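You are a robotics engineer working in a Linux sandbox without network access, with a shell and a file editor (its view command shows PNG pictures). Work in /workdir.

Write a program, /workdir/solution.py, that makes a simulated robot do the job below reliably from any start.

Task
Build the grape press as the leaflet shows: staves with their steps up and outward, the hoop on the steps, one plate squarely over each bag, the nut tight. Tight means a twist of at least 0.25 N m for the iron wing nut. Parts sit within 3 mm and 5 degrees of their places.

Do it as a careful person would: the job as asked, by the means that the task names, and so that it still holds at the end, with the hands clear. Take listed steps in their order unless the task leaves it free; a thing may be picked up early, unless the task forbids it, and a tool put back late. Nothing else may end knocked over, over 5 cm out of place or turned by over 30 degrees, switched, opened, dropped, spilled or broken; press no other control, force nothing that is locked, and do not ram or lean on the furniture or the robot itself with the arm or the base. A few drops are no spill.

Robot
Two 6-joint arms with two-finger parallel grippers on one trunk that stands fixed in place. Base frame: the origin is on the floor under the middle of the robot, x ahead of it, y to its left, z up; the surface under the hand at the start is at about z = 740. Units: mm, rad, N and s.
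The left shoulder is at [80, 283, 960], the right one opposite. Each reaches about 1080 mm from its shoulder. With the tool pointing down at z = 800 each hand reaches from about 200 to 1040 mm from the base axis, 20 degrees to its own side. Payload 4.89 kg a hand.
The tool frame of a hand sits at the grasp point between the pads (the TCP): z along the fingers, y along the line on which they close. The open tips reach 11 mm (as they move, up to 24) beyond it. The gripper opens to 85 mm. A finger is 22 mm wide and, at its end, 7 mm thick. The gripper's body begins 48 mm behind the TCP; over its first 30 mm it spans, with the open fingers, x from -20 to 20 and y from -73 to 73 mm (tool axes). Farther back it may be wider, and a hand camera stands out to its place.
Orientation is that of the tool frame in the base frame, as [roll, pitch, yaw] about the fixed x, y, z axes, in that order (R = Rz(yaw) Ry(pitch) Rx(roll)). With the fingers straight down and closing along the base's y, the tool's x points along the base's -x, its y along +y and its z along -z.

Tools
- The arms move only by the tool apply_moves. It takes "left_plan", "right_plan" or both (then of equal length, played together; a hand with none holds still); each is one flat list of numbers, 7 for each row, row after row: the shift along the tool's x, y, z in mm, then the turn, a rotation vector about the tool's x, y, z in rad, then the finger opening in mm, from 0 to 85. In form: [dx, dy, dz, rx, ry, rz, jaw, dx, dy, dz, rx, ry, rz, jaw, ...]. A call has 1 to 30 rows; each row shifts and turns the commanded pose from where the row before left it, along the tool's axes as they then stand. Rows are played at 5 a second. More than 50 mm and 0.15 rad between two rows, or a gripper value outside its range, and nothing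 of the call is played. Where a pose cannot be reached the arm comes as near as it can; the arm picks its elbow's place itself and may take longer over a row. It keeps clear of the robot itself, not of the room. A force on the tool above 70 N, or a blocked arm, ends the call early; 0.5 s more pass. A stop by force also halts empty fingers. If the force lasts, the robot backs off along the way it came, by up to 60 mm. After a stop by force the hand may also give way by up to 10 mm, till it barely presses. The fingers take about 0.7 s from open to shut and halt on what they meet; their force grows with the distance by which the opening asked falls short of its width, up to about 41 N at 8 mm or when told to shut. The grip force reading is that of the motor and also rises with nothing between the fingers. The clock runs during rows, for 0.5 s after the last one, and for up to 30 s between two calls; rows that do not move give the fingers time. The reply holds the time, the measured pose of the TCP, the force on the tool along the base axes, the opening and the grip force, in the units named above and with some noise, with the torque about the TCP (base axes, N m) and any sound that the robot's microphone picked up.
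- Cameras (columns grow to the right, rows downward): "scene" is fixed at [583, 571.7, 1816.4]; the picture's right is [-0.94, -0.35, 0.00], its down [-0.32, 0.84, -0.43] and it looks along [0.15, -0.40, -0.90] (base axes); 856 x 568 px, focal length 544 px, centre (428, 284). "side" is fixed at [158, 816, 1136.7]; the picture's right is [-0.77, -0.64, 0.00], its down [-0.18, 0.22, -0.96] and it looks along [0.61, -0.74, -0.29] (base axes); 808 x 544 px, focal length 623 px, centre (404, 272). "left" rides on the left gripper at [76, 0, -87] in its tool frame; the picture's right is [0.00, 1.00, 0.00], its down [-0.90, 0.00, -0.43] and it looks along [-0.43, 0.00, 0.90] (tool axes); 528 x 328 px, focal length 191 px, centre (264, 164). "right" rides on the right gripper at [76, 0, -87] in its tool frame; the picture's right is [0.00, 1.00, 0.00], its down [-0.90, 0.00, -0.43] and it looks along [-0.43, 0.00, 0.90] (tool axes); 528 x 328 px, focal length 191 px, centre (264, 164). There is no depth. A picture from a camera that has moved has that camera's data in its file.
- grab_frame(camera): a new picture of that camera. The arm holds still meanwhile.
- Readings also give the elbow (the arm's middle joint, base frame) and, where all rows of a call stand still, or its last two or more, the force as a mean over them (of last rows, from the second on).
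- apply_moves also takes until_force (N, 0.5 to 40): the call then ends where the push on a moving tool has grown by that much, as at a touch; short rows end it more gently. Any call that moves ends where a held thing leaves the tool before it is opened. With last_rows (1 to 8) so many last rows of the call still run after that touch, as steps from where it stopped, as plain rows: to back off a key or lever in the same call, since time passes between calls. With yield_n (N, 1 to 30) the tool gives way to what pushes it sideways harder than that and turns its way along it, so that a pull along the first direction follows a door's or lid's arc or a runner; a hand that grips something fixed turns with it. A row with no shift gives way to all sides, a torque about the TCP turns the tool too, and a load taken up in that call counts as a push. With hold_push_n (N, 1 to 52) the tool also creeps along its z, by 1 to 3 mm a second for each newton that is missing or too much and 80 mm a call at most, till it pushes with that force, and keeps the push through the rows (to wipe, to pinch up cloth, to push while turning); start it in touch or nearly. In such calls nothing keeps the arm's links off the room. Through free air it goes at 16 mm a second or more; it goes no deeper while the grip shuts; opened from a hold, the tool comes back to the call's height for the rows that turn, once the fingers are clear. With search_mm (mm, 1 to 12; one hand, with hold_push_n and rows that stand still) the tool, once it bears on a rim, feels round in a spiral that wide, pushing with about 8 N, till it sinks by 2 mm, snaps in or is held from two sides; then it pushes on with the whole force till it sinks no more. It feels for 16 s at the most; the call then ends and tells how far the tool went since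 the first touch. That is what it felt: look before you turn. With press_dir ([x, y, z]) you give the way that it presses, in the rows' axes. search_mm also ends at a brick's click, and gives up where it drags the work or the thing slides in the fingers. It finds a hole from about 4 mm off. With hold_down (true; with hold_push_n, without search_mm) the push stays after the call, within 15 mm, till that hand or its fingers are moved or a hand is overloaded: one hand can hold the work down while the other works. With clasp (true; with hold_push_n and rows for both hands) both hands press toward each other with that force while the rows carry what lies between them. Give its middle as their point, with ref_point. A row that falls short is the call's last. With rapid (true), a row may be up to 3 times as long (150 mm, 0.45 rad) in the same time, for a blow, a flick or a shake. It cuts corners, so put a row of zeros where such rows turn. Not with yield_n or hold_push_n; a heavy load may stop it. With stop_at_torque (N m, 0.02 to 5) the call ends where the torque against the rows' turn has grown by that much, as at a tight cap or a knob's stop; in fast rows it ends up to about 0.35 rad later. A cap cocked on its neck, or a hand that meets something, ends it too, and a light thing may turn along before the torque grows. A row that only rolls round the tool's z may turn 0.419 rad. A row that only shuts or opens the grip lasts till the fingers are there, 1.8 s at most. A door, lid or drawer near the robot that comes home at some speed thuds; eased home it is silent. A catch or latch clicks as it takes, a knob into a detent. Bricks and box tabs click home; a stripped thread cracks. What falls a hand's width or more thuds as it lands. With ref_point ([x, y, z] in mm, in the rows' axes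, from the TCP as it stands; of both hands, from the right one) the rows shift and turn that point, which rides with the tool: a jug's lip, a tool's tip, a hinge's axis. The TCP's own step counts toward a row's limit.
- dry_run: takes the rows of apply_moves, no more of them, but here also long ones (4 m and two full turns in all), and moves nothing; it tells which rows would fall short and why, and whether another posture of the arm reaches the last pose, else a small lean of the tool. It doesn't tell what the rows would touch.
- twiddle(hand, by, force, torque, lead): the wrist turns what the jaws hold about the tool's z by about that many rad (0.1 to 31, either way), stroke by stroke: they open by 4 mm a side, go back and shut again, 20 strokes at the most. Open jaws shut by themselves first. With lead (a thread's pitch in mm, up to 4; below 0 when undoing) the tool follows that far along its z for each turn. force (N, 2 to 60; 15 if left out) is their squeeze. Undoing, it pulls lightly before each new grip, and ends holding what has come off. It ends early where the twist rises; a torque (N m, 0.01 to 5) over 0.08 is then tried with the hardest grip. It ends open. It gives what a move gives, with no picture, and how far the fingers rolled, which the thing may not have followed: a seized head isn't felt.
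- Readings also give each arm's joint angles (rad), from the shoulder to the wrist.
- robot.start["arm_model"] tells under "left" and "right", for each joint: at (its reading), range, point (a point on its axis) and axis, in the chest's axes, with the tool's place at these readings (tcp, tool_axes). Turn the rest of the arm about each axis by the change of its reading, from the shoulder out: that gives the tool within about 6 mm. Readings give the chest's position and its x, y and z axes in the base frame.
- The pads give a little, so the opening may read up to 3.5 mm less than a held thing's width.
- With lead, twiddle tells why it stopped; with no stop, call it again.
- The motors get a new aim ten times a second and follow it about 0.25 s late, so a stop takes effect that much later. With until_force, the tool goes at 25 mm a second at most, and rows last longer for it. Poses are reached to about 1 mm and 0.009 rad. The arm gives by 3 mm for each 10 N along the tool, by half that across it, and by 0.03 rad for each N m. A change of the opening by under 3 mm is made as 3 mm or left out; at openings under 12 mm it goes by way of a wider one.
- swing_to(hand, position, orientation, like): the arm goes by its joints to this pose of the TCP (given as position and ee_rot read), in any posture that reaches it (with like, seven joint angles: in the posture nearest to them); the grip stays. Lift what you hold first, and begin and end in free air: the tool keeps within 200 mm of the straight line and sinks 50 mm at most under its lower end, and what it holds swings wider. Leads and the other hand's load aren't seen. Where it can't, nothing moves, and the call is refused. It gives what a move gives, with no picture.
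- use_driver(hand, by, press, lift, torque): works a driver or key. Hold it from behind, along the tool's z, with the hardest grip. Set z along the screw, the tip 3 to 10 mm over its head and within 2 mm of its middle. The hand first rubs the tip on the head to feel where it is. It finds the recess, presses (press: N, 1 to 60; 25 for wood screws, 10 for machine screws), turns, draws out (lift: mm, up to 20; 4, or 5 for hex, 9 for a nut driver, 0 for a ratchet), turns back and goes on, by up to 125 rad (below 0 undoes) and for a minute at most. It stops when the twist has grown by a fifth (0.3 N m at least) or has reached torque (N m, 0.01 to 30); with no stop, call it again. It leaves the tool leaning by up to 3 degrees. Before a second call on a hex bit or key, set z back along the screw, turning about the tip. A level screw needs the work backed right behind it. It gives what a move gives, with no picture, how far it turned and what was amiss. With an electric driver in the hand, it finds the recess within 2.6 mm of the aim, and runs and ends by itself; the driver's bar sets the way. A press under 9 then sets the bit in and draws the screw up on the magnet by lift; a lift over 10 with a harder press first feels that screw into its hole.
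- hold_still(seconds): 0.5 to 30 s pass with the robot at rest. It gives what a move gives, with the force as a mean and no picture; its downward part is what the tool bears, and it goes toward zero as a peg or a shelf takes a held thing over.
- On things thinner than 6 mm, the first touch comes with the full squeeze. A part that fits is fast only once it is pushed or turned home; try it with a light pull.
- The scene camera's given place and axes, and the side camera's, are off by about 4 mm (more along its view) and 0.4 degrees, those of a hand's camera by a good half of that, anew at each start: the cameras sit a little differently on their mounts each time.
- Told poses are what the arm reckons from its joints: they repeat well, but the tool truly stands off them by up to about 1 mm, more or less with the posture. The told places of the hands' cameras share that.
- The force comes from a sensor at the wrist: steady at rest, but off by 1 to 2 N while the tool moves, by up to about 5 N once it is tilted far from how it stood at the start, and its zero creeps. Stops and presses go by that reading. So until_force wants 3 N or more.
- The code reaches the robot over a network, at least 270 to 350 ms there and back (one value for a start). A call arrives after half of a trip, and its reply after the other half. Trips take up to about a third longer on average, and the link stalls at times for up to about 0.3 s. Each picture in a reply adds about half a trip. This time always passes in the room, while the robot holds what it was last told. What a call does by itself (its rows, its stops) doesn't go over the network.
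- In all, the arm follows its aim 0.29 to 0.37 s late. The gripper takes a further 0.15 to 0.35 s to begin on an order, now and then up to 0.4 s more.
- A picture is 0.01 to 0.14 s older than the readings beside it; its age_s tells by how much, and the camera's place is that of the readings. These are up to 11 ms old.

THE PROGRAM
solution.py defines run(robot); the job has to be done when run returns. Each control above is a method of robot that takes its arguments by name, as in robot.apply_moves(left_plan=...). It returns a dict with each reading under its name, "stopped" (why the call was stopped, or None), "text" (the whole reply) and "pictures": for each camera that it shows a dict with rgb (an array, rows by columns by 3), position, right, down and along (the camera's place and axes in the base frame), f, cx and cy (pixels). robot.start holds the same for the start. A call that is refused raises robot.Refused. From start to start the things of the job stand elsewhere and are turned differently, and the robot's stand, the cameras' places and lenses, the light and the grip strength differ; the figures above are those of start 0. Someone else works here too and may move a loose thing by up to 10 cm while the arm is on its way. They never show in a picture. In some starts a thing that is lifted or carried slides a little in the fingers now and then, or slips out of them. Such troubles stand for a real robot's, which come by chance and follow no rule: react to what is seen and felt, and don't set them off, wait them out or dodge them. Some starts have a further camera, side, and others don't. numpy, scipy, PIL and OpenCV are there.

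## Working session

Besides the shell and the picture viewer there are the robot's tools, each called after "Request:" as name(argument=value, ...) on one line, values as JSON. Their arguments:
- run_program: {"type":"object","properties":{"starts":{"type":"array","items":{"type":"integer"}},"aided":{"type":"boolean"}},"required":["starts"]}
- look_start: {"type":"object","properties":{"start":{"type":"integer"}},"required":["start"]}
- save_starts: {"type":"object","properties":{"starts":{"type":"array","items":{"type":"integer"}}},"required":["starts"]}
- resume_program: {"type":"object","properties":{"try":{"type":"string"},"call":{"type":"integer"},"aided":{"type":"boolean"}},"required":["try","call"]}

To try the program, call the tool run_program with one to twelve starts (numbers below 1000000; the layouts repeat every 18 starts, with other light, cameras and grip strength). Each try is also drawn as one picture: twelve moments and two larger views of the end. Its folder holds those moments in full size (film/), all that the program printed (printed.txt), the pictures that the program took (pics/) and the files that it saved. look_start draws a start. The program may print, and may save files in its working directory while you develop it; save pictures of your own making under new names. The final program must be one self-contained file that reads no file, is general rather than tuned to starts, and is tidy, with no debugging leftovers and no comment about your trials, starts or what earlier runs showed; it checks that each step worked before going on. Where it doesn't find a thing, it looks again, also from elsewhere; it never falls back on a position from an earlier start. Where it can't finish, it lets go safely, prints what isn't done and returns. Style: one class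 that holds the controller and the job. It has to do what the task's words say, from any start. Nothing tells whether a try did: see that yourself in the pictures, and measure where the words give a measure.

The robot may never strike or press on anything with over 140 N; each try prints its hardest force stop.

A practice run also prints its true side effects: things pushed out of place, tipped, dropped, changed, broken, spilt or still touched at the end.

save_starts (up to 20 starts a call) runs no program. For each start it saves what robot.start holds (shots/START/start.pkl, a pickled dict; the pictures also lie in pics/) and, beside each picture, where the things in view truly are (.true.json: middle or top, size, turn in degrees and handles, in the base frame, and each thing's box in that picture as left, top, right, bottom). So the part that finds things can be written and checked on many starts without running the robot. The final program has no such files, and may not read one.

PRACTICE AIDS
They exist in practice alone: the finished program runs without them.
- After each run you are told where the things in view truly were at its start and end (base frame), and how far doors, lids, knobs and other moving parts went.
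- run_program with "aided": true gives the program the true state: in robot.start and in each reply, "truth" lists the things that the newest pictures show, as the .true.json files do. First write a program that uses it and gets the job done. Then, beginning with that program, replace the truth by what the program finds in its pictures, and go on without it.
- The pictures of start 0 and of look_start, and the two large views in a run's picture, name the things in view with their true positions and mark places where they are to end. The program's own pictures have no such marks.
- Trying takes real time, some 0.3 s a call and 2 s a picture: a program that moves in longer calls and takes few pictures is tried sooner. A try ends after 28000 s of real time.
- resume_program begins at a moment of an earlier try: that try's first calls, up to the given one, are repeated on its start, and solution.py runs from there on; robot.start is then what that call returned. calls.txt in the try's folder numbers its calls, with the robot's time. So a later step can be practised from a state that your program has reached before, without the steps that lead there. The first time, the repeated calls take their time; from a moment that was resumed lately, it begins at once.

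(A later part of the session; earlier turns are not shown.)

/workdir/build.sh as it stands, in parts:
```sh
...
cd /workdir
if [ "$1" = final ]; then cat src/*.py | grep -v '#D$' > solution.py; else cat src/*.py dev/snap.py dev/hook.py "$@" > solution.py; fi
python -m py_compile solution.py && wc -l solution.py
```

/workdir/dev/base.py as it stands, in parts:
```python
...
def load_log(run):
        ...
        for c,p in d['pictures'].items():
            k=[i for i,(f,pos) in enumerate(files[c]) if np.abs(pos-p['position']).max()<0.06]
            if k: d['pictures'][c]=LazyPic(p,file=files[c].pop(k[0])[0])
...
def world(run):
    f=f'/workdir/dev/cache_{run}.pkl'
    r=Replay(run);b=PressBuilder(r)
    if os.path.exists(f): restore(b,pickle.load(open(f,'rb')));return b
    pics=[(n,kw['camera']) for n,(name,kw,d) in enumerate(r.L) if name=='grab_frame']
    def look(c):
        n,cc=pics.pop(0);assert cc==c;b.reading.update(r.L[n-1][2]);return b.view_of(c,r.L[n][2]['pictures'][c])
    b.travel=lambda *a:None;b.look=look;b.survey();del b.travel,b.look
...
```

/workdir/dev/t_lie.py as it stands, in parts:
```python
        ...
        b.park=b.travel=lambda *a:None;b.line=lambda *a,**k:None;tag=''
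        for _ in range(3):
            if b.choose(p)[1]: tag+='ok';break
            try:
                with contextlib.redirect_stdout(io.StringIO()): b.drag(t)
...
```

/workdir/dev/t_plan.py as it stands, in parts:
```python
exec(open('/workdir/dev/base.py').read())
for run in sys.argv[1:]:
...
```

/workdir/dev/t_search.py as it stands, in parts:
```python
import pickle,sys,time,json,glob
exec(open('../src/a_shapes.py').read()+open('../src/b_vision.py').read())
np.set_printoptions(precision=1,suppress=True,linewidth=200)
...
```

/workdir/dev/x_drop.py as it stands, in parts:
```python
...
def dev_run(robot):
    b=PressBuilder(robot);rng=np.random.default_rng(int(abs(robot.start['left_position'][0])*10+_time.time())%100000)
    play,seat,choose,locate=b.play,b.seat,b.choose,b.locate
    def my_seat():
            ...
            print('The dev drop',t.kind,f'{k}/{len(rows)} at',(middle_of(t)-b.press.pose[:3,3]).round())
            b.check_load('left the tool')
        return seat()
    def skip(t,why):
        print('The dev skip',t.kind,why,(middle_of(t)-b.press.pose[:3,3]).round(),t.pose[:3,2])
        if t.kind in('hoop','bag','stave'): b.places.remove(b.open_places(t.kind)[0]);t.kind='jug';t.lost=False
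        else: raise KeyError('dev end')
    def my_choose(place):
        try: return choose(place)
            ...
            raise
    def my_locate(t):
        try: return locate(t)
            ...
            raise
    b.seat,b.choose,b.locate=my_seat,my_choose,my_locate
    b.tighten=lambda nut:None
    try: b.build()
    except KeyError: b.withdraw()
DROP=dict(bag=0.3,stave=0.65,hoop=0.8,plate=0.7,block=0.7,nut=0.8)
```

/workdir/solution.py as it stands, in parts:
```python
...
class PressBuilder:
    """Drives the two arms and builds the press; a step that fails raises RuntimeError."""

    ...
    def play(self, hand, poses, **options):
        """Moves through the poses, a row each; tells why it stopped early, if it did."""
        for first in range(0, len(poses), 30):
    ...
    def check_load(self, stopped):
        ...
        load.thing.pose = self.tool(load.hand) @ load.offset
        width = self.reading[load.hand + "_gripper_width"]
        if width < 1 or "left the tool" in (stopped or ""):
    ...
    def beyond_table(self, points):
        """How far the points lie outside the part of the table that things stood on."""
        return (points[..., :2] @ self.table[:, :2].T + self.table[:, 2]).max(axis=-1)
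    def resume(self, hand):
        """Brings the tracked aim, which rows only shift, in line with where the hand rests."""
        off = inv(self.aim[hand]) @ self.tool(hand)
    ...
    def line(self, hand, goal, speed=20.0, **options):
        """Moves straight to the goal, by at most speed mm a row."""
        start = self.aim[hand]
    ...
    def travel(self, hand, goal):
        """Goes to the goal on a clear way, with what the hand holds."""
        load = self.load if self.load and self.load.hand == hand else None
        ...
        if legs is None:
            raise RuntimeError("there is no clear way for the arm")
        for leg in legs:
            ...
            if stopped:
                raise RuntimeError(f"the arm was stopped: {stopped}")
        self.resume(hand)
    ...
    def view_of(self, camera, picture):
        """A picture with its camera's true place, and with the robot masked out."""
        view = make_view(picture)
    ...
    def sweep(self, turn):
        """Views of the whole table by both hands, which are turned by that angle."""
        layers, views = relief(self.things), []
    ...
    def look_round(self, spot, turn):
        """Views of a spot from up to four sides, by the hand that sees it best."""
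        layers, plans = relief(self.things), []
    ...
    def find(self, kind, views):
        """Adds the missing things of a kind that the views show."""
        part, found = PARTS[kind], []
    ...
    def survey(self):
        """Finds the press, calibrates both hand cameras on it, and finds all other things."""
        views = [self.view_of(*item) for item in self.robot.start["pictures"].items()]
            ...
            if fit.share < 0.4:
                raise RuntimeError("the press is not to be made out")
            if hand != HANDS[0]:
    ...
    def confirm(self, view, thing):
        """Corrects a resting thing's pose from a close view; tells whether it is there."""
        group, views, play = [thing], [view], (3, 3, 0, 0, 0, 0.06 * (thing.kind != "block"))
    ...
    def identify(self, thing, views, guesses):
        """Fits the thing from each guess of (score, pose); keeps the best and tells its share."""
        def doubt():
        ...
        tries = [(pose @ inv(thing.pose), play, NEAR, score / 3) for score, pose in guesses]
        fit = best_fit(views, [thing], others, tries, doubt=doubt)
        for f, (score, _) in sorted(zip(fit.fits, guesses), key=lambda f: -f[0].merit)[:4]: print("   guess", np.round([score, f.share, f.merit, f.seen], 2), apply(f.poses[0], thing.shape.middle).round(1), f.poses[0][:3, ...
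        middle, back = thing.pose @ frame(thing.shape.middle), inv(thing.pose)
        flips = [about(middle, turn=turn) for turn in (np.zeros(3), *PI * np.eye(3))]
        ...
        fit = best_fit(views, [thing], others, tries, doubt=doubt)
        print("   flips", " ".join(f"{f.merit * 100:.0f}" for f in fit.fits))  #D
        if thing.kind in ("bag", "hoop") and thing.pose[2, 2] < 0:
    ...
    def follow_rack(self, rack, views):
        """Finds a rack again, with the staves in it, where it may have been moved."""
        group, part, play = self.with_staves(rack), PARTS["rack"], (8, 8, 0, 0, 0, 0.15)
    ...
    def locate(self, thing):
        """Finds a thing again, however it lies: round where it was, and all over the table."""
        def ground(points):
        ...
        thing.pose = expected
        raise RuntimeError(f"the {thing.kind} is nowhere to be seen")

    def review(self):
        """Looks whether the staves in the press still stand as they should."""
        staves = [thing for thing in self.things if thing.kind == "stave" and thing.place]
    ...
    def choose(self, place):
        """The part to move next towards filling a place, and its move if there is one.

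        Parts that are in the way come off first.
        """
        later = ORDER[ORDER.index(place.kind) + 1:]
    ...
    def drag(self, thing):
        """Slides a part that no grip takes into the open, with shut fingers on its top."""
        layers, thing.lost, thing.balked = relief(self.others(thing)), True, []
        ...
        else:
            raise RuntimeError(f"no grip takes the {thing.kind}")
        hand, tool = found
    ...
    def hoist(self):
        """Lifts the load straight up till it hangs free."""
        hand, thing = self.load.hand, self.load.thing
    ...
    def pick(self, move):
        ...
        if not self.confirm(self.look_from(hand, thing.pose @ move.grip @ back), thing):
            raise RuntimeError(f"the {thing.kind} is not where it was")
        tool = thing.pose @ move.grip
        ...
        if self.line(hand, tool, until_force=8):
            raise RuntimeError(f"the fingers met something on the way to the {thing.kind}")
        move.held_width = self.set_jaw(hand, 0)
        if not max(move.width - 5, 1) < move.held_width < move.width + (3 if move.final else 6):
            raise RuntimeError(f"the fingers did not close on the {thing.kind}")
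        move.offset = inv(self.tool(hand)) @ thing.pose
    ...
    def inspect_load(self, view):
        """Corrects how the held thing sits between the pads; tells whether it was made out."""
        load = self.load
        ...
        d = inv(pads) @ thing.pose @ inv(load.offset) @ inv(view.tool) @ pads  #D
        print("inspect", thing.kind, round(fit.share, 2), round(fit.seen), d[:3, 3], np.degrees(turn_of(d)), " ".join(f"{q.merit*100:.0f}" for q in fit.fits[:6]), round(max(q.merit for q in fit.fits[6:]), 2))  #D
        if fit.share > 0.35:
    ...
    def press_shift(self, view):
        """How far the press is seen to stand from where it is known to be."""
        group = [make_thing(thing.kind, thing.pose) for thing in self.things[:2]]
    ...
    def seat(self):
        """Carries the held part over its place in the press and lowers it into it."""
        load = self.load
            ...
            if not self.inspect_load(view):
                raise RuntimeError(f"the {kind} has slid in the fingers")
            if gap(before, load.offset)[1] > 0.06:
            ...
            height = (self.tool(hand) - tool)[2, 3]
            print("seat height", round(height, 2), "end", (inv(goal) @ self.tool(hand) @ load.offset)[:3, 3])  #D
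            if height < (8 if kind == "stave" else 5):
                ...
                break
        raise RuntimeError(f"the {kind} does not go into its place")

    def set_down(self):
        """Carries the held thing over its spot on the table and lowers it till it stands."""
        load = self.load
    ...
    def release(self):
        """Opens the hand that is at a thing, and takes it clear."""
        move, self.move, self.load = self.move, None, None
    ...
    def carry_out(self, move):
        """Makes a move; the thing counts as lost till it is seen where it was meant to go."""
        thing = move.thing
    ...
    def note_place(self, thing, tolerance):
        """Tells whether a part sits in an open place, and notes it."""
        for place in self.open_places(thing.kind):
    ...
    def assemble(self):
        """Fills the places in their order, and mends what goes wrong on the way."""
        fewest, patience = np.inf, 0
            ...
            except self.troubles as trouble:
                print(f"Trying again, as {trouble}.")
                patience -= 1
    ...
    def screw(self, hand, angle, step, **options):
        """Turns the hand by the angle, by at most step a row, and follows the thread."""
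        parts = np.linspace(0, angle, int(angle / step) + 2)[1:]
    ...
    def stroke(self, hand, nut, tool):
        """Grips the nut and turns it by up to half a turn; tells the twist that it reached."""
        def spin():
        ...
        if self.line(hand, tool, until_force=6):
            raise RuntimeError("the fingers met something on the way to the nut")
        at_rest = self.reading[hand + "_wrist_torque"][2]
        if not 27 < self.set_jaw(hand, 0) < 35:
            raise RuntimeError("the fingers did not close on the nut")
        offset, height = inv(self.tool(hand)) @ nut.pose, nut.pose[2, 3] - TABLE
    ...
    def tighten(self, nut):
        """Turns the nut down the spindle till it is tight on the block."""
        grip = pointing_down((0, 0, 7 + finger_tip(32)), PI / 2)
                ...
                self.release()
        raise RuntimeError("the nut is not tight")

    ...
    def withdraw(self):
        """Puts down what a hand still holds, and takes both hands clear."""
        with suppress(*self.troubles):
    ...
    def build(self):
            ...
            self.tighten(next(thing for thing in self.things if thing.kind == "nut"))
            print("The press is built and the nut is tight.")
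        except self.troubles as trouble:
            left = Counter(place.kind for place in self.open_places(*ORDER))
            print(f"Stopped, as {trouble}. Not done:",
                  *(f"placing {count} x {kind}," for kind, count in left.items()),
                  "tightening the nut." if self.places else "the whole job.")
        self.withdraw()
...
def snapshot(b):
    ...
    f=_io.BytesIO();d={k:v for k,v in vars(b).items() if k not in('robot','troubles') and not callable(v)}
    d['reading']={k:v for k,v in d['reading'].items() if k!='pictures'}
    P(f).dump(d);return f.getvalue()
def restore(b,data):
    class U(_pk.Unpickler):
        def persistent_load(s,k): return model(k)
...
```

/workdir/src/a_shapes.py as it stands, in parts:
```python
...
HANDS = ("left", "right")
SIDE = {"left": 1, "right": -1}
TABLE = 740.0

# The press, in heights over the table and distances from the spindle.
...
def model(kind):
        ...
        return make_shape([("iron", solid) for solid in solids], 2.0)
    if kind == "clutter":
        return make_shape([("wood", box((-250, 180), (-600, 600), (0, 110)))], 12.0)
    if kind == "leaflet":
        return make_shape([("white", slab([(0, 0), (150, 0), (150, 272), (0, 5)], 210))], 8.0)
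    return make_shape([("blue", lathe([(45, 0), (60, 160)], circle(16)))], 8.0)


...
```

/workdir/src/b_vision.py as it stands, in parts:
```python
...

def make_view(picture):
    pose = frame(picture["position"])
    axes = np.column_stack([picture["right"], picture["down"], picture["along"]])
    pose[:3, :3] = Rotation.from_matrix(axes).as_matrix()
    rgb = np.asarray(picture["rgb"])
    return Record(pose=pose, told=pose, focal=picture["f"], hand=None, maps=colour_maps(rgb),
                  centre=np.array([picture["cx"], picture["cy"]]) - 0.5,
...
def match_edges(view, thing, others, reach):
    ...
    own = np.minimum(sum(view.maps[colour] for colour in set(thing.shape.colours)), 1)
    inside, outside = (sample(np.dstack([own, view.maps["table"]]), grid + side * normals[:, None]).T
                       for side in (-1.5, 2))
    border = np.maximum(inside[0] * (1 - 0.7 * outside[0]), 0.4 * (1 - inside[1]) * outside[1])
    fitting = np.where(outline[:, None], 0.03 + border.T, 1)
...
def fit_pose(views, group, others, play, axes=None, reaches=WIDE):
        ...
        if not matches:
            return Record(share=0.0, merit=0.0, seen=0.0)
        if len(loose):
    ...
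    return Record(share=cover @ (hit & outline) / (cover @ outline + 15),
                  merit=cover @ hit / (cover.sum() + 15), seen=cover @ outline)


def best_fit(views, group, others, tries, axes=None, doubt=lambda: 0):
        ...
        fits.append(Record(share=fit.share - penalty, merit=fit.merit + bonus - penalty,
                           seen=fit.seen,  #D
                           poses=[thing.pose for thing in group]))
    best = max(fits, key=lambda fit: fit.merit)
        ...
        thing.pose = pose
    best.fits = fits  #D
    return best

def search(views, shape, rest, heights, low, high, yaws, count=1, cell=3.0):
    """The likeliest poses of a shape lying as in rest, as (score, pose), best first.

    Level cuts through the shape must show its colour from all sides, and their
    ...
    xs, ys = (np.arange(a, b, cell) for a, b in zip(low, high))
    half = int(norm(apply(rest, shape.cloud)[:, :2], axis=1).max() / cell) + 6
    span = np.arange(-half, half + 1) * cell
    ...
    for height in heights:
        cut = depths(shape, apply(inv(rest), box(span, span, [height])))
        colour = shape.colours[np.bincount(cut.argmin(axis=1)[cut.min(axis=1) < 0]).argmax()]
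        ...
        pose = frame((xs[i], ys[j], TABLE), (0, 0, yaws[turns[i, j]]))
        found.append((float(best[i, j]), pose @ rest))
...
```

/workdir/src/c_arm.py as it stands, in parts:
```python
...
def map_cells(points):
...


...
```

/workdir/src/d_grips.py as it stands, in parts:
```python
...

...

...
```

```bash
cd /workdir && grep '^MOVE\|^DRAG\|^locate\|^Trying\|^confirm\|^Stopped' runs/025_start0/printed.txt | cut -c1-170; du -sh runs; df -h /workdir | tail -1
```

```text
DRAG stave left [ 42.43 -42.43   0.  ] [861.54 122.65 777.56] [ 0.  0. -1.]
locate stave 0.93 [911.24  81.73 747.  ] [ 0.98 -0.2  -0.  ] [-0. -0. -1.] spot [911.46  80.44 755.3 ] hover -0.8
DRAG stave left [ 10.   -17.32   0.  ] [909.11  83.04 779.55] [ 0.21  0.12 -0.97]
locate stave 0.93 [840.47  92.16 747.  ] [ 0.98 -0.21  0.  ] [-0. -0. -1.] spot [921.24  64.41 755.3 ] hover -58.8
DRAG stave left [ 67.61 -18.12   0.  ] [843.27 104.7  777.56] [-0. -0. -1.]
locate stave 0.95 [901.29  75.59 747.  ] [ 0.98 -0.21 -0.  ] [-0. -0. -1.] spot [908.09  74.04 755.3 ] hover -0.8
MOVE stave left [852.38  85.96 747.  ] [866.45 266.04 743.36] w 28 grip [-25.58   0.    48.  ] [1. 0. 0.] cam [ 0.  0. -1.] cost 4.16 32 False
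confirm stave 0.9 0.9 135 [0.81 0.02]
confirm stave 0.12 0.2 135 [3.73 0.02]
locate stave 0.97 [897.66 257.54 747.  ] [ 0.97 -0.26 -0.  ] [-0.  0. -1.] spot [889.61 259.83 755.3 ] hover -0.8
MOVE stave left [849.35 270.43 747.  ] [866.45 266.04 743.36] w 28 grip [-18.08   0.    48.  ] [1. 0. 0.] cam [ 0.  0. -1.] cost 2.21 32 False
confirm stave 0.9 0.91 135 [0.42 0.01]
confirm stave 0.13 0.2 136 [2.57 0.03]
locate stave 0.96 [896.   258.23 747.  ] [ 0.97 -0.26 -0.  ] [ 0.  0. -1.] spot [889.61 259.83 755.3 ] hover -0.8
MOVE stave left [847.72 271.22 747.  ] [866.45 266.04 743.36] w 28 grip [-18.08   0.    48.  ] [1. 0. 0.] cam [ 0.  0. -1.] cost 2.21 32 False
confirm stave 0.89 0.9 135 [0.47 0.03]
confirm stave 0.22 0.22 133 [7.71 0.05]
locate stave 0.94 [900.86 258.38 747.  ] [ 0.97 -0.23 -0.  ] [-0.  0. -1.] spot [889.61 259.83 755.3 ] hover -0.8
MOVE stave left [852.2  269.85 747.  ] [866.45 266.04 743.36] w 28 grip [-18.08   0.    48.  ] [1. 0. 0.] cam [ 0.  0. -1.] cost 2.21 32 False
confirm stave 0.9 0.91 135 [0.1  0.02]
confirm stave 0.1 0.18 136 [2.39 0.02]
locate stave 0.94 [894.68 258.58 747.  ] [ 0.96 -0.27 -0.  ] [-0. -0. -1.] spot [889.61 259.83 755.3 ] hover -0.8
MOVE stave left [846.54 272.07 747.  ] [866.45 266.04 743.36] w 28 grip [-18.08   0.    48.  ] [1. 0. 0.] cam [ 0.  0. -1.] cost 2.21 32 False
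confirm stave 0.88 0.89 135 [0.53 0.02]
confirm stave 0.09 0.17 135 [1.71 0.02]
locate stave 0.96 [895.72 258.73 747.  ] [ 0.97 -0.26 -0.  ] [ 0.  0. -1.] spot [889.61 259.83 755.3 ] hover -0.8
MOVE stave left [847.38 271.51 747.  ] [866.45 266.04 743.36] w 28 grip [-18.08   0.    48.  ] [1. 0. 0.] cam [ 0.  0. -1.] cost 2.21 32 False
confirm stave 0.88 0.89 135 [0.14 0.03]
confirm stave 0.18 0.17 138 [7.12 0.05]
locate stave 0.97 [898.92 258.09 747.  ] [ 0.97 -0.26 -0.  ] [-0. -0. -1.] spot [889.61 259.83 755.3 ] hover -0.8
MOVE stave left [850.58 270.85 747.  ] [866.45 266.04 743.36] w 28 grip [-18.08   0.    48.  ] [1. 0. 0.] cam [ 0.  0. -1.] cost 2.21 32 False
confirm stave 0.9 0.91 135 [0.27 0.02]
confirm stave 0.1 0.18 136 [2.   0.01]
locate stave 0.97 [894.72 258.79 747.  ] [ 0.97 -0.26 -0.  ] [-0.  0. -1.] spot [889.61 259.83 755.3 ] hover -0.8
MOVE stave left [846.42 271.73 747.  ] [866.45 266.04 743.36] w 28 grip [-18.08   0.    48.  ] [ 1. -0. -0.] cam [ 0. -0.  1.] cost 2.21 32 False
confirm stave 0.76 0.78 130 [0.24 0.01]
confirm stave 0.41 0.41 130 [4.64 0.08]
locate stave 0.93 [902.14 256.32 747.  ] [ 0.97 -0.26 -0.  ] [-0. -0. -1.] spot [889.61 259.83 755.3 ] hover -0.8
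MOVE stave left [853.83 269.2  747.  ] [866.45 266.04 743.36] w 28 grip [-18.08   0.    48.  ] [1. 0. 0.] cam [ 0.  0. -1.] cost 2.21 32 False
confirm stave 0.9 0.91 135 [0.1  0.01]
confirm stave 0.23 0.21 133 [6.16 0.05]
locate stave 0.94 [903.04 256.1  747.  ] [ 0.97 -0.25 -0.  ] [-0. -0. -1.] spot [889.61 259.83 755.3 ] hover -0.8
MOVE stave left [854.63 268.62 747.  ] [866.45 266.04 743.36] w 28 grip [-18.08   0.    48.  ] [1. 0. 0.] cam [ 0.  0. -1.] cost 2.21 32 False
confirm stave 0.89 0.9 135 [0.33 0.01]
confirm stave 0.21 0.2 137 [5.52 0.03]
locate stave 0.94 [896.59 257.82 747.  ] [ 0.97 -0.25  0.  ] [-0. -0. -1.] spot [889.61 259.83 755.3 ] hover -0.8
MOVE stave left [848.18 270.33 747.  ] [866.45 266.04 743.36] w 28 grip [-18.08   0.    48.  ] [1. 0. 0.] cam [ 0.  0. -1.] cost 2.21 32 False
confirm stave 0.9 0.91 135 [0.46 0.02]
confirm stave 0.1 0.17 136 [1.21 0.02]
Stopped the work makes no headway
7.8G	runs
/dev/vda        252G  9.3G   72G  12% /
```

```bash
cd /workdir && cat > /tmp/e.py <<'E'
exec(open('/workdir/dev/ed.py').read())
edit('dev/base.py')
rep("enumerate(files[c])","enumerate(files.get(c,[]))")
between("    r=Replay(run);b=PressBuilder(r)\n    if os.path.exists(f): restore","    pics=[","""    if os.path.exists(f):
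        b=PressBuilder.__new__(PressBuilder);restore(b,pickle.load(open(f,'rb')));b.troubles=(RuntimeError,);vars(b).setdefault('load',None);vars(b).setdefault('move',None);return b
    r=Replay(run);b=PressBuilder(r)
""")
save()
E
python /tmp/e.py; grep -B6 'Trying again' runs/026_start2/printed.txt | grep 'MOVE\|until' | cut -c1-190; grep MOVE runs/026_start2/printed.txt | cut -c1-170;  cat > /tmp/v.py <<'E'
exec(open('/workdir/dev/base.py').read())
L=load_log('026_start2')
for n in (6,33,60):
    b=PressBuilder.__new__(PressBuilder);restore(b,open(f'/workdir/runs/026_start2/look_{n-2:04d}.pkl','rb').read());t=[q for q in b.things if q.astray and not q.place][0]
    h='left' if 'left_plan' in L[n][1] else 'right'
    tool=b.arm_error[h]@tool_of(L[n][2],h);print(n,h,L[n][2][h+'_force'],L[n-1][2][h+'_force'],L[n][2][h+'_wrist_torque'],L[n-1][2][h+'_wrist_torque'],(inv(b.arm_error[h]@tool_of(L[n-1][2],h))@tool)[:3,3])
    c=gripper(43).cloud
    for o in b.things:
        d=depths(o.shape,apply(inv(o.pose)@tool,c)).min(1);p=apply(inv(b.press.pose)@tool,c[d.argmin()])
        if d.min()<8: print('   ',o.kind,o is t,d.min().round(1),c[d.argmin()],p,norm(p[:2]).round(1))
E
python /tmp/v.py
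```

```text
#6 t662 r n4 [573.6  26.3 834.3] F [-2.3, -1.4, 0.7] w 43.1 0.1 {'until_force': 8} stopped in row 4 (right hand): the force on the tool changed by as much as was asked; the commanded pose no
#33 t748 r n4 [572.6  28.5 833.9] F [-3.3, -1.5, 1.9] w 43.1 0.4 {'until_force': 8} stopped in row 3 (right hand): the force on the tool changed by as much as was asked; the commanded pose n
#60 t832 r n4 [572.   28.3 833.7] F [-3.3, -1.7, 1.5] w 43.1 0.4 {'until_force': 8} stopped in row 3 (right hand): the force on the tool changed by as much as was asked; the commanded pose n
MOVE stave right [667.93   6.73 812.04] [830.    99.63 740.  ] w 28 grip [18.09 -0.   90.09] [-0.71  0.   -0.71] cam [ 0.71 -0.   -0.71] cost 4.31 32 False
MOVE stave right [667.74   6.85 812.06] [830.    99.63 740.  ] w 28 grip [18.09  0.   90.09] [-0.71  0.   -0.71] cam [-0.71  0.    0.71] cost 8.31 32 False
MOVE stave right [667.58   6.64 811.79] [830.    99.63 740.  ] w 28 grip [18.09  0.   90.09] [-0.71  0.   -0.71] cam [-0.71  0.    0.71] cost 12.31 32 False
MOVE stave left [663.57 -12.71 804.96] [ 530.   -200.37  740.  ] w 28 grip [-15.66   0.    57.04] [ 0.87 -0.   -0.5 ] cam [ 0.5  -0.    0.87] cost 3.02 32 False
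MOVE stave right [ 527.73 -201.58  740.  ] [669.76  25.73 785.  ] w 8 grip [ -3.    -0.   103.75] [ 0.  0. -1.] cam [-0. -1. -0.] cost 0.46 33 True
6 right [-2.3, -1.4, 0.7] [-1.2, -0.8, -0.3] [0.07, -0.02, 0.14] [0.07, -0.03, 0.16] [ 0.72 -0.39 35.64]
    press False 1.8 [-11.    28.5   18.54] [-74.46 -75.41  58.67] 106.0
    stave True 6.9 [-11.    21.5   21.47] [-69.9  -70.91  62.74] 99.6Traceback (most recent call last):
  File "/tmp/v.py", line 4, in <module>
    b=PressBuilder.__new__(PressBuilder);restore(b,open(f'/workdir/runs/026_start2/look_{n-2:04d}.pkl','rb').read());t=[q for q in b.things if q.astray and not q.place][0]
                                                   ~~~~^^^^^^^^^^^^^^^^^^^^^^^^^^^^^^^^^^^^^^^^^^^^^^^^^^^^^
FileNotFoundError: [Errno 2] No such file or directory: '/workdir/runs/026_start2/look_0031.pkl'
```

```bash
cd /workdir && cat > /tmp/e.py <<'E'
exec(open('/workdir/dev/ed.py').read())
edit('src/e_job.py')
rep('''if move and len(thing.balked) < 3:''','''if move and (len(thing.balked) < 2 or tilt_of(thing.pose) < 0.1):''')
between('''    def relay(self, thing, families, layers):''','''    def choose(self''','''    def relay(self, thing, families, layers):
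        """A move to a spot on the table from which the thing's place is easier to reach, or None.

        The thing is set upright. Where no grip turns it that far, it is laid so that the
        next grip can, or else let go at a tilt.
        """
        def rests(spot, attitudes):
            poses = [grounded(thing.shape, frame(spot, (0, 0, yaw + yaw_of(thing.home)))
                              @ attitude @ frame(-thing.shape.middle))
                     for yaw in circle(12) for attitude in attitudes]
            return [pose for pose in poses
                    if layers[2][map_cells(apply(pose, thing.shape.cloud))].max() < TABLE + 7]

        def onward(attitudes, spot, rest):
            if attitudes is upright:
                move = transfer(takings(grips(thing.kind), thing, rest, layers), thing, rest,
                                self.open_places(thing.kind)[0].releases, layers)
                return move.cost if move else 50
            if attitudes is lying:
                move = transfer(takings(all_grips(thing.kind), thing, rest, layers), thing, rest,
                                rests(spot, upright), layers)
                return move.cost if move else np.inf
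            return self.chance.uniform(0, 2)

        upright = [np.eye(4)]
        lying = [frame(turn=turn_of(pose))
                 for pose in lying_poses(thing, grounded(thing.shape, thing.pose))]
        tilted = [[frame(turn=tilt * yawed(axis)[:3, 0]) for axis in circle(4)] for tilt in (0.5, 1)]
        best, least, spots = None, np.inf, self.free_spots(thing, layers)
        for attitudes in (upright, lying, *tilted):
            for count, spot in enumerate(spots):
                if least < 50 and count >= 3:
                    break
                for rest in rests(spot, attitudes):
                    move = transfer(families, thing, thing.pose, [rest], layers)
                    if move and move.cost < least:
                        move.cost += onward(attitudes, spot, rest)
                        if move.cost < least:
                            best, least = move, move.cost
            if best:
                break
        return best

''')
rep("takings(grips(thing.kind) + spare_grips(thing.kind), thing, thing.pose, layers)","takings(all_grips(thing.kind), thing, thing.pose, layers)")
save()
edit('src/d_grips.py')
rep('''def spare_grips(kind):
    """Grips for a part that lies where its usual ones can't take it."""''','''def all_grips(kind):
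    """The usual grips, and those for a part that lies where they can't take it."""''')
rep("    return [wraps(model(kind), *choice) for choice in choices[kind]]","    return grips(kind) + [wraps(model(kind), *choice) for choice in choices[kind]]")
save()
E
python /tmp/e.py; cat > /tmp/v.py <<'E'
exec(open('/workdir/dev/base.py').read())
for n in (15,64,98):
    b=state_at('025_start0',n);t=[q for q in b.things if q.astray and not q.place][0]
    for k in range(4):
        t0=time.time();_,m=b.choose(b.open_places('stave')[0]);print(n,m and (m.hand,round(m.cost,2),apply(m.goal,t.shape.middle),m.goal[:3,2],m.final),round(time.time()-t0,1))
        if not m or m.final: break
        t.pose=m.goal
E
python /tmp/v.py
```

```text
Traceback (most recent call last):
  File "/tmp/v.py", line 3, in <module>
    b=state_at('025_start0',n);t=[q for q in b.things if q.astray and not q.place][0]
  File "<string>", line 84, in state_at
IndexError: list index out of range
```

```bash
cd /workdir && ls runs/025_start0 | tr '\n' ' '; echo; ls runs/026_start2 | tr '\n' ' '; echo; ls runs/023_start0 | wc -l; ls dev
```

```text
calls.txt film.png log.pkl look_0009.pkl look_0011.pkl look_0013.pkl look_0015.pkl look_0089.pkl look_0092.pkl look_0094.pkl look_0096.pkl look_0098.pkl look_0111.pkl look_0114.pkl look_0116.pkl look_0118.pkl look_0120.pkl look_0133.pkl look_0136.pkl look_0138.pkl look_0140.pkl look_0142.pkl look_0155.pkl look_0159.pkl look_0161.pkl look_0163.pkl look_0165.pkl look_0178.pkl look_0182.pkl look_0184.pkl look_0186.pkl look_0188.pkl look_0201.pkl look_0205.pkl look_0207.pkl look_0209.pkl look_0211.pkl look_0224.pkl look_0228.pkl look_0230.pkl look_0232.pkl look_0234.pkl look_0247.pkl look_0252.pkl look_0254.pkl look_0256.pkl look_0258.pkl look_0272.pkl look_0276.pkl look_0278.pkl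 look_0280.pkl look_0282.pkl look_0296.pkl look_0300.pkl look_0302.pkl look_0304.pkl look_0306.pkl look_0320.pkl printed.txt solution.py state_0000.pkl 
calls.txt film.png log.pkl look_0004.pkl look_0012.pkl look_0014.pkl look_0016.pkl look_0018.pkl look_0120.pkl look_0124.pkl look_0131.pkl look_0137.pkl printed.txt solution.py state_0000.pkl state_0120.pkl 
89
bagdata.pkl
base.py
cache_007_start0.pkl
cache_008_start1.pkl
cache_008_start11.pkl
cache_008_start13.pkl
cache_008_start16.pkl
cache_008_start5.pkl
cache_008_start6.pkl
cache_008_start9.pkl
coarse.pkl
ed.py
eng.py
fit0.pkl
fit0.py
fit_bag.py
fit_bag2.py
geo.py
grip0.py
hook.py
lib0.py
meas.py
mkres.py
mont.py
pcache_018_start20.pkl
pcache_018_start35.pkl
pics.py
res.py
snap.py
solution_018.py
solution_022.py
sum.sh
t1.py
t2.py
t3.py
t4.py
t5.py
t6.py
t7.py
t_bag.py
t_cal.py
t_cal2.py
t_clear.py
t_col.py
t_find.py
t_hover.py
t_insp.py
t_lie.py
t_loc.py
t_look.py
t_plan.py
t_search.py
t_slide.py
t_x.py
x_cases.py
x_drop.py
x_go.py
x_ins.py
x_nut.py
x_nut2.py
x_nut3.py
x_rec.py
```

```bash
cd /workdir && cat > /tmp/v.py <<'E'
exec(open('/workdir/dev/base.py').read())
for mid,z in (((911.24,81.73,747),(0.98,-0.2,0)),((901.29,75.59,747),(0.98,-0.21,0)),((897.66,257.54,747),(0.97,-0.26,0))):
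    b=state_at('023_start0',425);t=[q for q in b.things if q.astray and not q.place][0]
    z=np.array(z)/norm(z);x=np.array([0,0,-1.]);P=np.eye(4);P[:3,:3]=np.column_stack([x,np.cross(z,x),z]);P[:3,3]=mid;t.pose=P@frame(-t.shape.middle)
    for k in range(4):
        t0=time.time();_,m=b.choose(b.open_places('stave')[0]);print(k,m and (m.hand,round(m.cost,2),apply(m.goal,t.shape.middle),m.goal[:3,2],m.final),round(time.time()-t0,1))
        if not m or m.final: break
        t.pose=m.goal
E
python /tmp/v.py
cat > /tmp/e.py <<'E'
exec(open('/workdir/dev/ed.py').read())
edit('dev/t_lie.py')
rep("""        for _ in range(3):
            if b.choose(p)[1]: tag+='ok';break
""","""        for _ in range(6):
            m=b.choose(p)[1]
            if m:
                a=tilt_of(m.goal);tag+='F' if m.final else 'u' if a<0.1 else 'l' if a>1.4 else 'T';t.pose=m.goal
                if m.final or tag[-1]=='T': break
                continue
""")
save()
E
python /tmp/e.py; (OMP_NUM_THREADS=1 timeout 500 python dev/t_lie.py 14 007_start0 008_start1 008_start5 008_start6 &  OMP_NUM_THREADS=1 timeout 500 python dev/t_lie.py 14 008_start9 008_start11 008_start13 008_start16; wait)
```

```text
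008_start9 uF uF luF uF uF luF luF luF uF luF X(34-99,k2) DuF luF X(62-106,k0)
008_start11 uF uF luF DluF uF DluF uF uF uF X(11-86,k7) uF X(42-117,k5) luF uF
008_start13 uF uF DluF uF uF X(64-106,k5) uF uF uF luF uF luF uF uF
008_start16 luF uF uF X(34-86,k8) luF uF X(3-97,k0) uF uF uF uF luF DluF DluF
007_start0 luF DluF luF uF luF luF uF DuF uF luF uF X(64-120,k5) uF uF
008_start1 uF uF X(26-128,k0) uF uF X(85-125,k5) uF luF luF X(60-146,k11) X(71-129,k9) X(37-141,k9) X(33-131,k5) luF
008_start5 uF uF uF X(16-88,k8) uF DluF uF luF luF uF luF uF DluF luF
008_start6 uF uF luF luF luF uF uF uF DluF DluF uF luF DluF luFTraceback (most recent call last):
  File "/tmp/v.py", line 3, in <module>
    b=state_at('023_start0',425);t=[q for q in b.things if q.astray and not q.place][0]
  File "<string>", line 84, in state_at
IndexError: list index out of range
```

```bash
cd /workdir && cat > /tmp/v.py <<'E'
exec(open('/workdir/dev/base.py').read())
for s in range(18):
    st=start(s);b=PressBuilder(Record(start=st,Refused=KeyError))
    views=[b.view_of(*i) for i in st['pictures'].items()]
    f=search(views, model("rim"), np.eye(4), [57], (450, -350), (1050, 350), [0],2)
    print(s,list(st['pictures']),round(f[0][0],2),f[0][1][:2,3],round(f[1][0],2))
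E
python /tmp/v.py; grep -h '^calibrated' runs/02[0-3]*/printed.txt | awk '{print $3}' | sort -n | sed -n '1p;2p;$p'; python -m pyflakes --version
```

```text
0 ['scene', 'right', 'left', 'side'] 0.77 [750.  -2.] 0.07
1 ['scene', 'right', 'left', 'side'] 0.69 [804. 103.] 0.09
2 ['scene', 'right', 'left', 'side'] 0.77 [651.  97.] 0.06
3 ['scene', 'right', 'left', 'side'] 0.82 [651.  97.] 0.06
4 ['scene', 'right', 'left', 'side'] 0.84 [699.   4.] 0.05
5 ['scene', 'right', 'left', 'side'] 0.75 [651.   1.] 0.08
6 ['scene', 'right', 'left', 'side'] 0.83 [651.  49.] 0.09
7 ['scene', 'right', 'left', 'side'] 0.62 [699.  46.] 0.09
8 ['scene', 'right', 'left', 'side'] 0.85 [699.   1.] 0.08
9 ['scene', 'right', 'left', 'side'] 0.77 [702. -95.] 0.05
10 ['scene', 'right', 'left', 'side'] 0.72 [651.  49.] 0.05
11 ['scene', 'right', 'left', 'side'] 0.79 [798. -53.] 0.06
12 ['scene', 'right', 'left', 'side'] 0.79 [699.   1.] 0.09
13 ['scene', 'right', 'left', 'side'] 0.8 [648.  46.] 0.07
14 ['scene', 'right', 'left', 'side'] 0.84 [699. 103.] 0.06
15 ['scene', 'right', 'left', 'side'] 0.83 [696.  52.] 0.07
16 ['scene', 'right', 'left', 'side'] 0.73 [651.  -2.] 0.05
17 ['scene', 'right', 'left', 'side'] 0.76 [702.  49.] 0.07
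0.73
0.75
0.87
python3.13: No module named pyflakes
```

```bash
cd /workdir && cat > src/e_job.py <<'E'


# ---------------------------------------------------------------- the job

# Where a hand looks from: ahead of the press, to its own side, over the table, and its yaw.
SURVEY_POSES = ((-60, 430, 370, 0), (-10, 190, 370, 0), (-60, 0, 235, 1.0), (-60, 0, 235, -1.7),
                (-60, 0, 235, -2.95), (-60, 0, 150, -0.3))
SWEEP_POSES = ((-100, 400, 270), (60, 430, 300), (60, 200, 300), (-100, 180, 270))


class PressBuilder:
    """Drives the two arms and builds the press; a step that fails raises RuntimeError."""

    def __init__(self, robot):
        self.robot, self.reading = robot, dict(robot.start)
        self.troubles = (RuntimeError, ValueError, robot.Refused)
        self.chance = np.random.default_rng(0)
        self.arm_error, self.camera_error = dict.fromkeys(HANDS, np.eye(4)), {}
        self.aim = {hand: self.tool(hand) for hand in HANDS}
        self.jaw = dict.fromkeys(HANDS, 85)
        self.mount = {hand: inv(self.tool(hand)) @ make_view(robot.start["pictures"][hand]).told
                      for hand in HANDS}
        self.things, self.places, self.press, self.table = [], [], None, None
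        # The move whose hand is at a part; the same move while the hand holds that part.
        self.move, self.load = None, None
        # Whether the staves in the press may have been knocked since they were last seen.
        self.shaken = False

    # ------------------------------------------------------------ what is known

    def others(self, *left_out):
        return [thing for thing in self.things if all(thing is not other for other in left_out)]

    def known(self, *left_out):
        return [thing for thing in self.others(*left_out) if not thing.lost]

    def with_staves(self, rack):
        return [rack] + [thing for thing in self.things if thing.rack is rack]

    def missing(self, kind):
        return PARTS[kind].count - sum(thing.kind == kind for thing in self.things)

    def bounds(self):
        """The corners of the area in which things are searched for."""
        middle = self.press.pose[:2, 3]
        return middle - (230, 640), middle + (520, 640)

    def beyond_table(self, points):
        """How far the points lie outside the part of the table that things stood on."""
        return (points[..., :2] @ self.table[:, :2].T + self.table[:, 2]).max(axis=-1)

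    def open_places(self, *kinds):
        return [place for place in self.places if place.kind in kinds
                and all(thing.place is not place for thing in self.things)]

    def note_place(self, thing, tolerance):
        """Tells whether a part sits in an open place, and notes it."""
        for place in self.open_places(thing.kind):
            for goal in place.goals:
                if sits_at(thing, goal, tolerance):
                    thing.place = place
                    if thing.kind == "stave":
                        thing.pose = goal
                    return True
        return False

    # ------------------------------------------------------------ moving

    def tool(self, hand):
        turn = Rotation.from_euler("xyz", self.reading[hand + "_ee_rot"])
        return self.arm_error[hand] @ frame(self.reading[hand + "_position"], turn.as_rotvec())

    def play(self, hand, poses, **options):
        """Moves through the poses, a row each; tells why it stopped early, if it did."""
        for first in range(0, len(poses), 30):
            rows, aim = [], self.aim[hand]
            for pose in poses[first:first + 30]:
                step, aim = inv(aim) @ pose, pose
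                rows += [*step[:3, 3], *turn_of(step), self.jaw[hand]]
            plan = {hand + "_plan": [float(value) for value in rows]}
            self.reading.update(self.robot.apply_moves(**plan, **options))
            self.aim[hand], stopped = aim, self.reading["stopped"]
            if stopped:
                self.resume(hand)
            if self.load:
                self.check_load(stopped)
            if stopped:
                return stopped
        return None

    def check_load(self, stopped):
        load, thing = self.load, self.load.thing
        thing.pose = self.tool(load.hand) @ load.offset
        width = self.reading[load.hand + "_gripper_width"]
        if width < 1 or "left the tool" in (stopped or ""):
            self.load = None
            thing.pose = lifted(thing.pose, -max(hover(thing, relief(self.others(thing))), 0))
            raise RuntimeError(f"the {thing.kind} slipped out of the fingers")
        if abs(width - load.held_width) > 2.5:
            load.held_width = width
            raise RuntimeError(f"the {thing.kind} shifted in the fingers")

    def resume(self, hand):
        """Brings the tracked aim, which rows only shift, in line with where the hand rests."""
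        off = inv(self.aim[hand]) @ self.tool(hand)
        shift, turn = off[:3, 3], turn_of(off)
        self.aim[hand] = self.aim[hand] @ frame(shift * (1 if norm(shift) > 1.2 else 0.5),
                                                turn * (1 if norm(turn) > 0.014 else 0.2))

    def line(self, hand, goal, speed=20.0, **options):
        """Moves straight to the goal, by at most speed mm a row."""
        start = self.aim[hand]
        distance, angle = gap(start, goal)
        count = int(max(distance / speed, angle / 0.1) * 1.4) + 1
        shares = np.arange(1, count + 1) / count
        shares -= 0.06 * np.sin(2 * PI * shares)
        return self.play(hand, [blend(start, goal, share) for share in shares] + [goal], **options)

    def set_jaw(self, hand, opening):
        self.jaw[hand] = opening
        self.play(hand, [self.aim[hand]])
        return self.reading[hand + "_gripper_width"]

    def travel(self, hand, goal):
        """Goes to the goal on a clear way, with what the hand holds."""
        load = self.load if self.load and self.load.hand == hand else None
        cloud = gripper(load.width if load else self.jaw[hand]).cloud
        if load:
            sunk = inv(goal) @ lifted(goal, -PARTS[load.thing.kind].sag) @ load.offset
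            held = thinned(load.thing.shape.cloud, 4)
            cloud = np.vstack([cloud, apply(load.offset, held[::2]), apply(sunk, held)])

        def risk(tools):
            """A load is carried low and well inside the table, so that a fall does no harm."""
            if not load:
                return np.zeros(1)
            middles = (tools @ load.offset)[:, :3] @ (*load.thing.shape.middle, 1)
            return ((1 + 3 * ramp(self.beyond_table(middles), -60, 20))
                    * ramp(middles[:, 2] - TABLE, 40, 240))

        layers = relief(self.others(load.thing) if load else self.things)
        legs = route(hand, self.aim[hand], goal, layers, cloud, risk)
        if legs is None:
            raise RuntimeError("there is no clear way for the arm")
        for leg in legs:
            poses = paced(hand, leg, 36 if load else 45)
            stopped = self.play(hand, poses + poses[-1:] * (leg is legs[-1]))
            if stopped:
                raise RuntimeError(f"the arm was stopped: {stopped}")
        self.resume(hand)

    def park(self, hand):
        rest = pointing_down((430, 480 * SIDE[hand], TABLE + 370))
        if gap(self.aim[hand], rest)[0] > 5:
            self.travel(hand, rest)

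    def reach(self, hand, goal):
        """Takes the other hand out of the way, and this one to the goal."""
        self.park(OTHER[hand])
        self.travel(hand, goal)

    # ------------------------------------------------------------ looking

    def view_of(self, camera, picture):
        """A picture with its camera's true place, and with the robot masked out."""
        view = make_view(picture)
        view.camera = camera
        for hand in HANDS:
            solids = gripper(int(np.clip(self.reading[hand + "_gripper_width"], 0, 85))).solids
            tool = self.tool(hand)
            if hand == camera:
                view.tool, view.told = tool, tool @ self.mount[hand]
                view.pose = view.told @ self.camera_error.get(hand, np.eye(4))
                mask_out(view, view.free, [apply(tool, solid) for solid in solids[:12]],
                         2 if hand in self.camera_error else 5)
            else:
                balls = postures(hand, joints_for(hand, [tool])[0])[1][0]
                mask_out(view, view.free, [apply(tool, solid) for solid in solids]
                         + [ball + 68 * BALL for ball in balls], 3)
        return view

    def look(self, camera):
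        return self.view_of(camera, self.robot.grab_frame(camera=camera)["pictures"][camera])

    def look_from(self, hand, pose):
        self.reach(hand, pose)
        return self.look(hand)

    def look_over(self):
        """A view of the table from above, with both arms out of the way."""
        for hand in HANDS:
            self.park(hand)
        return self.look("scene")

    def sweep(self, turn):
        """Views of the whole table by both hands, which are turned by that angle."""
        layers, middle, views = relief(self.things), self.press.pose[:3, 3], []
        for hand in HANDS:
            side, self.jaw[hand] = SIDE[hand], 85
            poses = np.array([pointing_down(middle + (ahead, aside * side, height), turn * side)
                              for ahead, aside, height in SWEEP_POSES])
            clear = tool_room(hand, poses, layers, gripper(85).cloud) >= 20
            views += [self.look_from(hand, pose) for pose in poses[clear]]
        return views + [self.look_over()]

    def look_round(self, spot, turn):
        """Views of a spot from up to four sides, by the hand that sees it best."""
        layers, plans = relief(self.things), []
        around = spot + 30 * BALL[BALL[:, 2] > -0.3]
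        choices = box((-0.3, -0.1, 0.1, 0.35), (150, 210), (0, -0.5, 0.5))
        for hand in HANDS:
            merit, poses = 0.1 * (SIDE[hand] * spot[1] > 0), []
            for side in circle(4) + turn:
                tools = np.array([pointing_down(spot, side + off) @ frame(turn=(0, lean, 0))
                                  @ frame((36, 0, -away)) for lean, away, off in choices])
                merits = 0.5 - choices[:, 0] / 2 - choices[:, 1] / 600 - np.abs(choices[:, 2]) / 5
                fine = np.flatnonzero((tool_room(hand, tools, layers, gripper(85).cloud) >= 32)
                                      & (tools[:, 2, 3] > spot[2] + 120))
                for index in fine:
                    eye = (tools[index] @ self.mount[hand])[:3, 3]
                    merits[index] += in_sight(eye, around, self.things).mean()
                if len(fine):
                    merit += merits[fine].max()
                    poses.append(tools[fine[merits[fine].argmax()]])
            poses.sort(key=lambda pose: joints_for(hand, [pose])[0][0, 5])
            plans.append((merit, hand, poses))
        _, hand, poses = max(plans, key=lambda plan: plan[0])
        self.jaw[hand] = 85
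        return [self.look_from(hand, pose) for pose in poses]

    # ------------------------------------------------------------ finding things

    def find_press(self, views):
        """The rough pose of the press; where the views don't show it, the hands look afresh."""
        for ahead in (550, 750, None):
            score, pose = search(views, model("rim"), [57], (400, -400), (1100, 400), [0])[0]
            if score > 0.3:
                return pose
            if ahead:
                views = [self.look_from(hand, pointing_down((ahead, 150 * SIDE[hand], TABLE + 370)))
                         for hand in HANDS] + [self.look_over()]
        raise RuntimeError("no press is to be seen")

    def measure_press(self, hand):
        """Fits the press, and the place of a hand's camera, to views from all round it."""
        side, fixed = SIDE[hand], self.things[:2]
        for nearer in (0, 25, -25):
            middle = self.press.pose[:3, 3]
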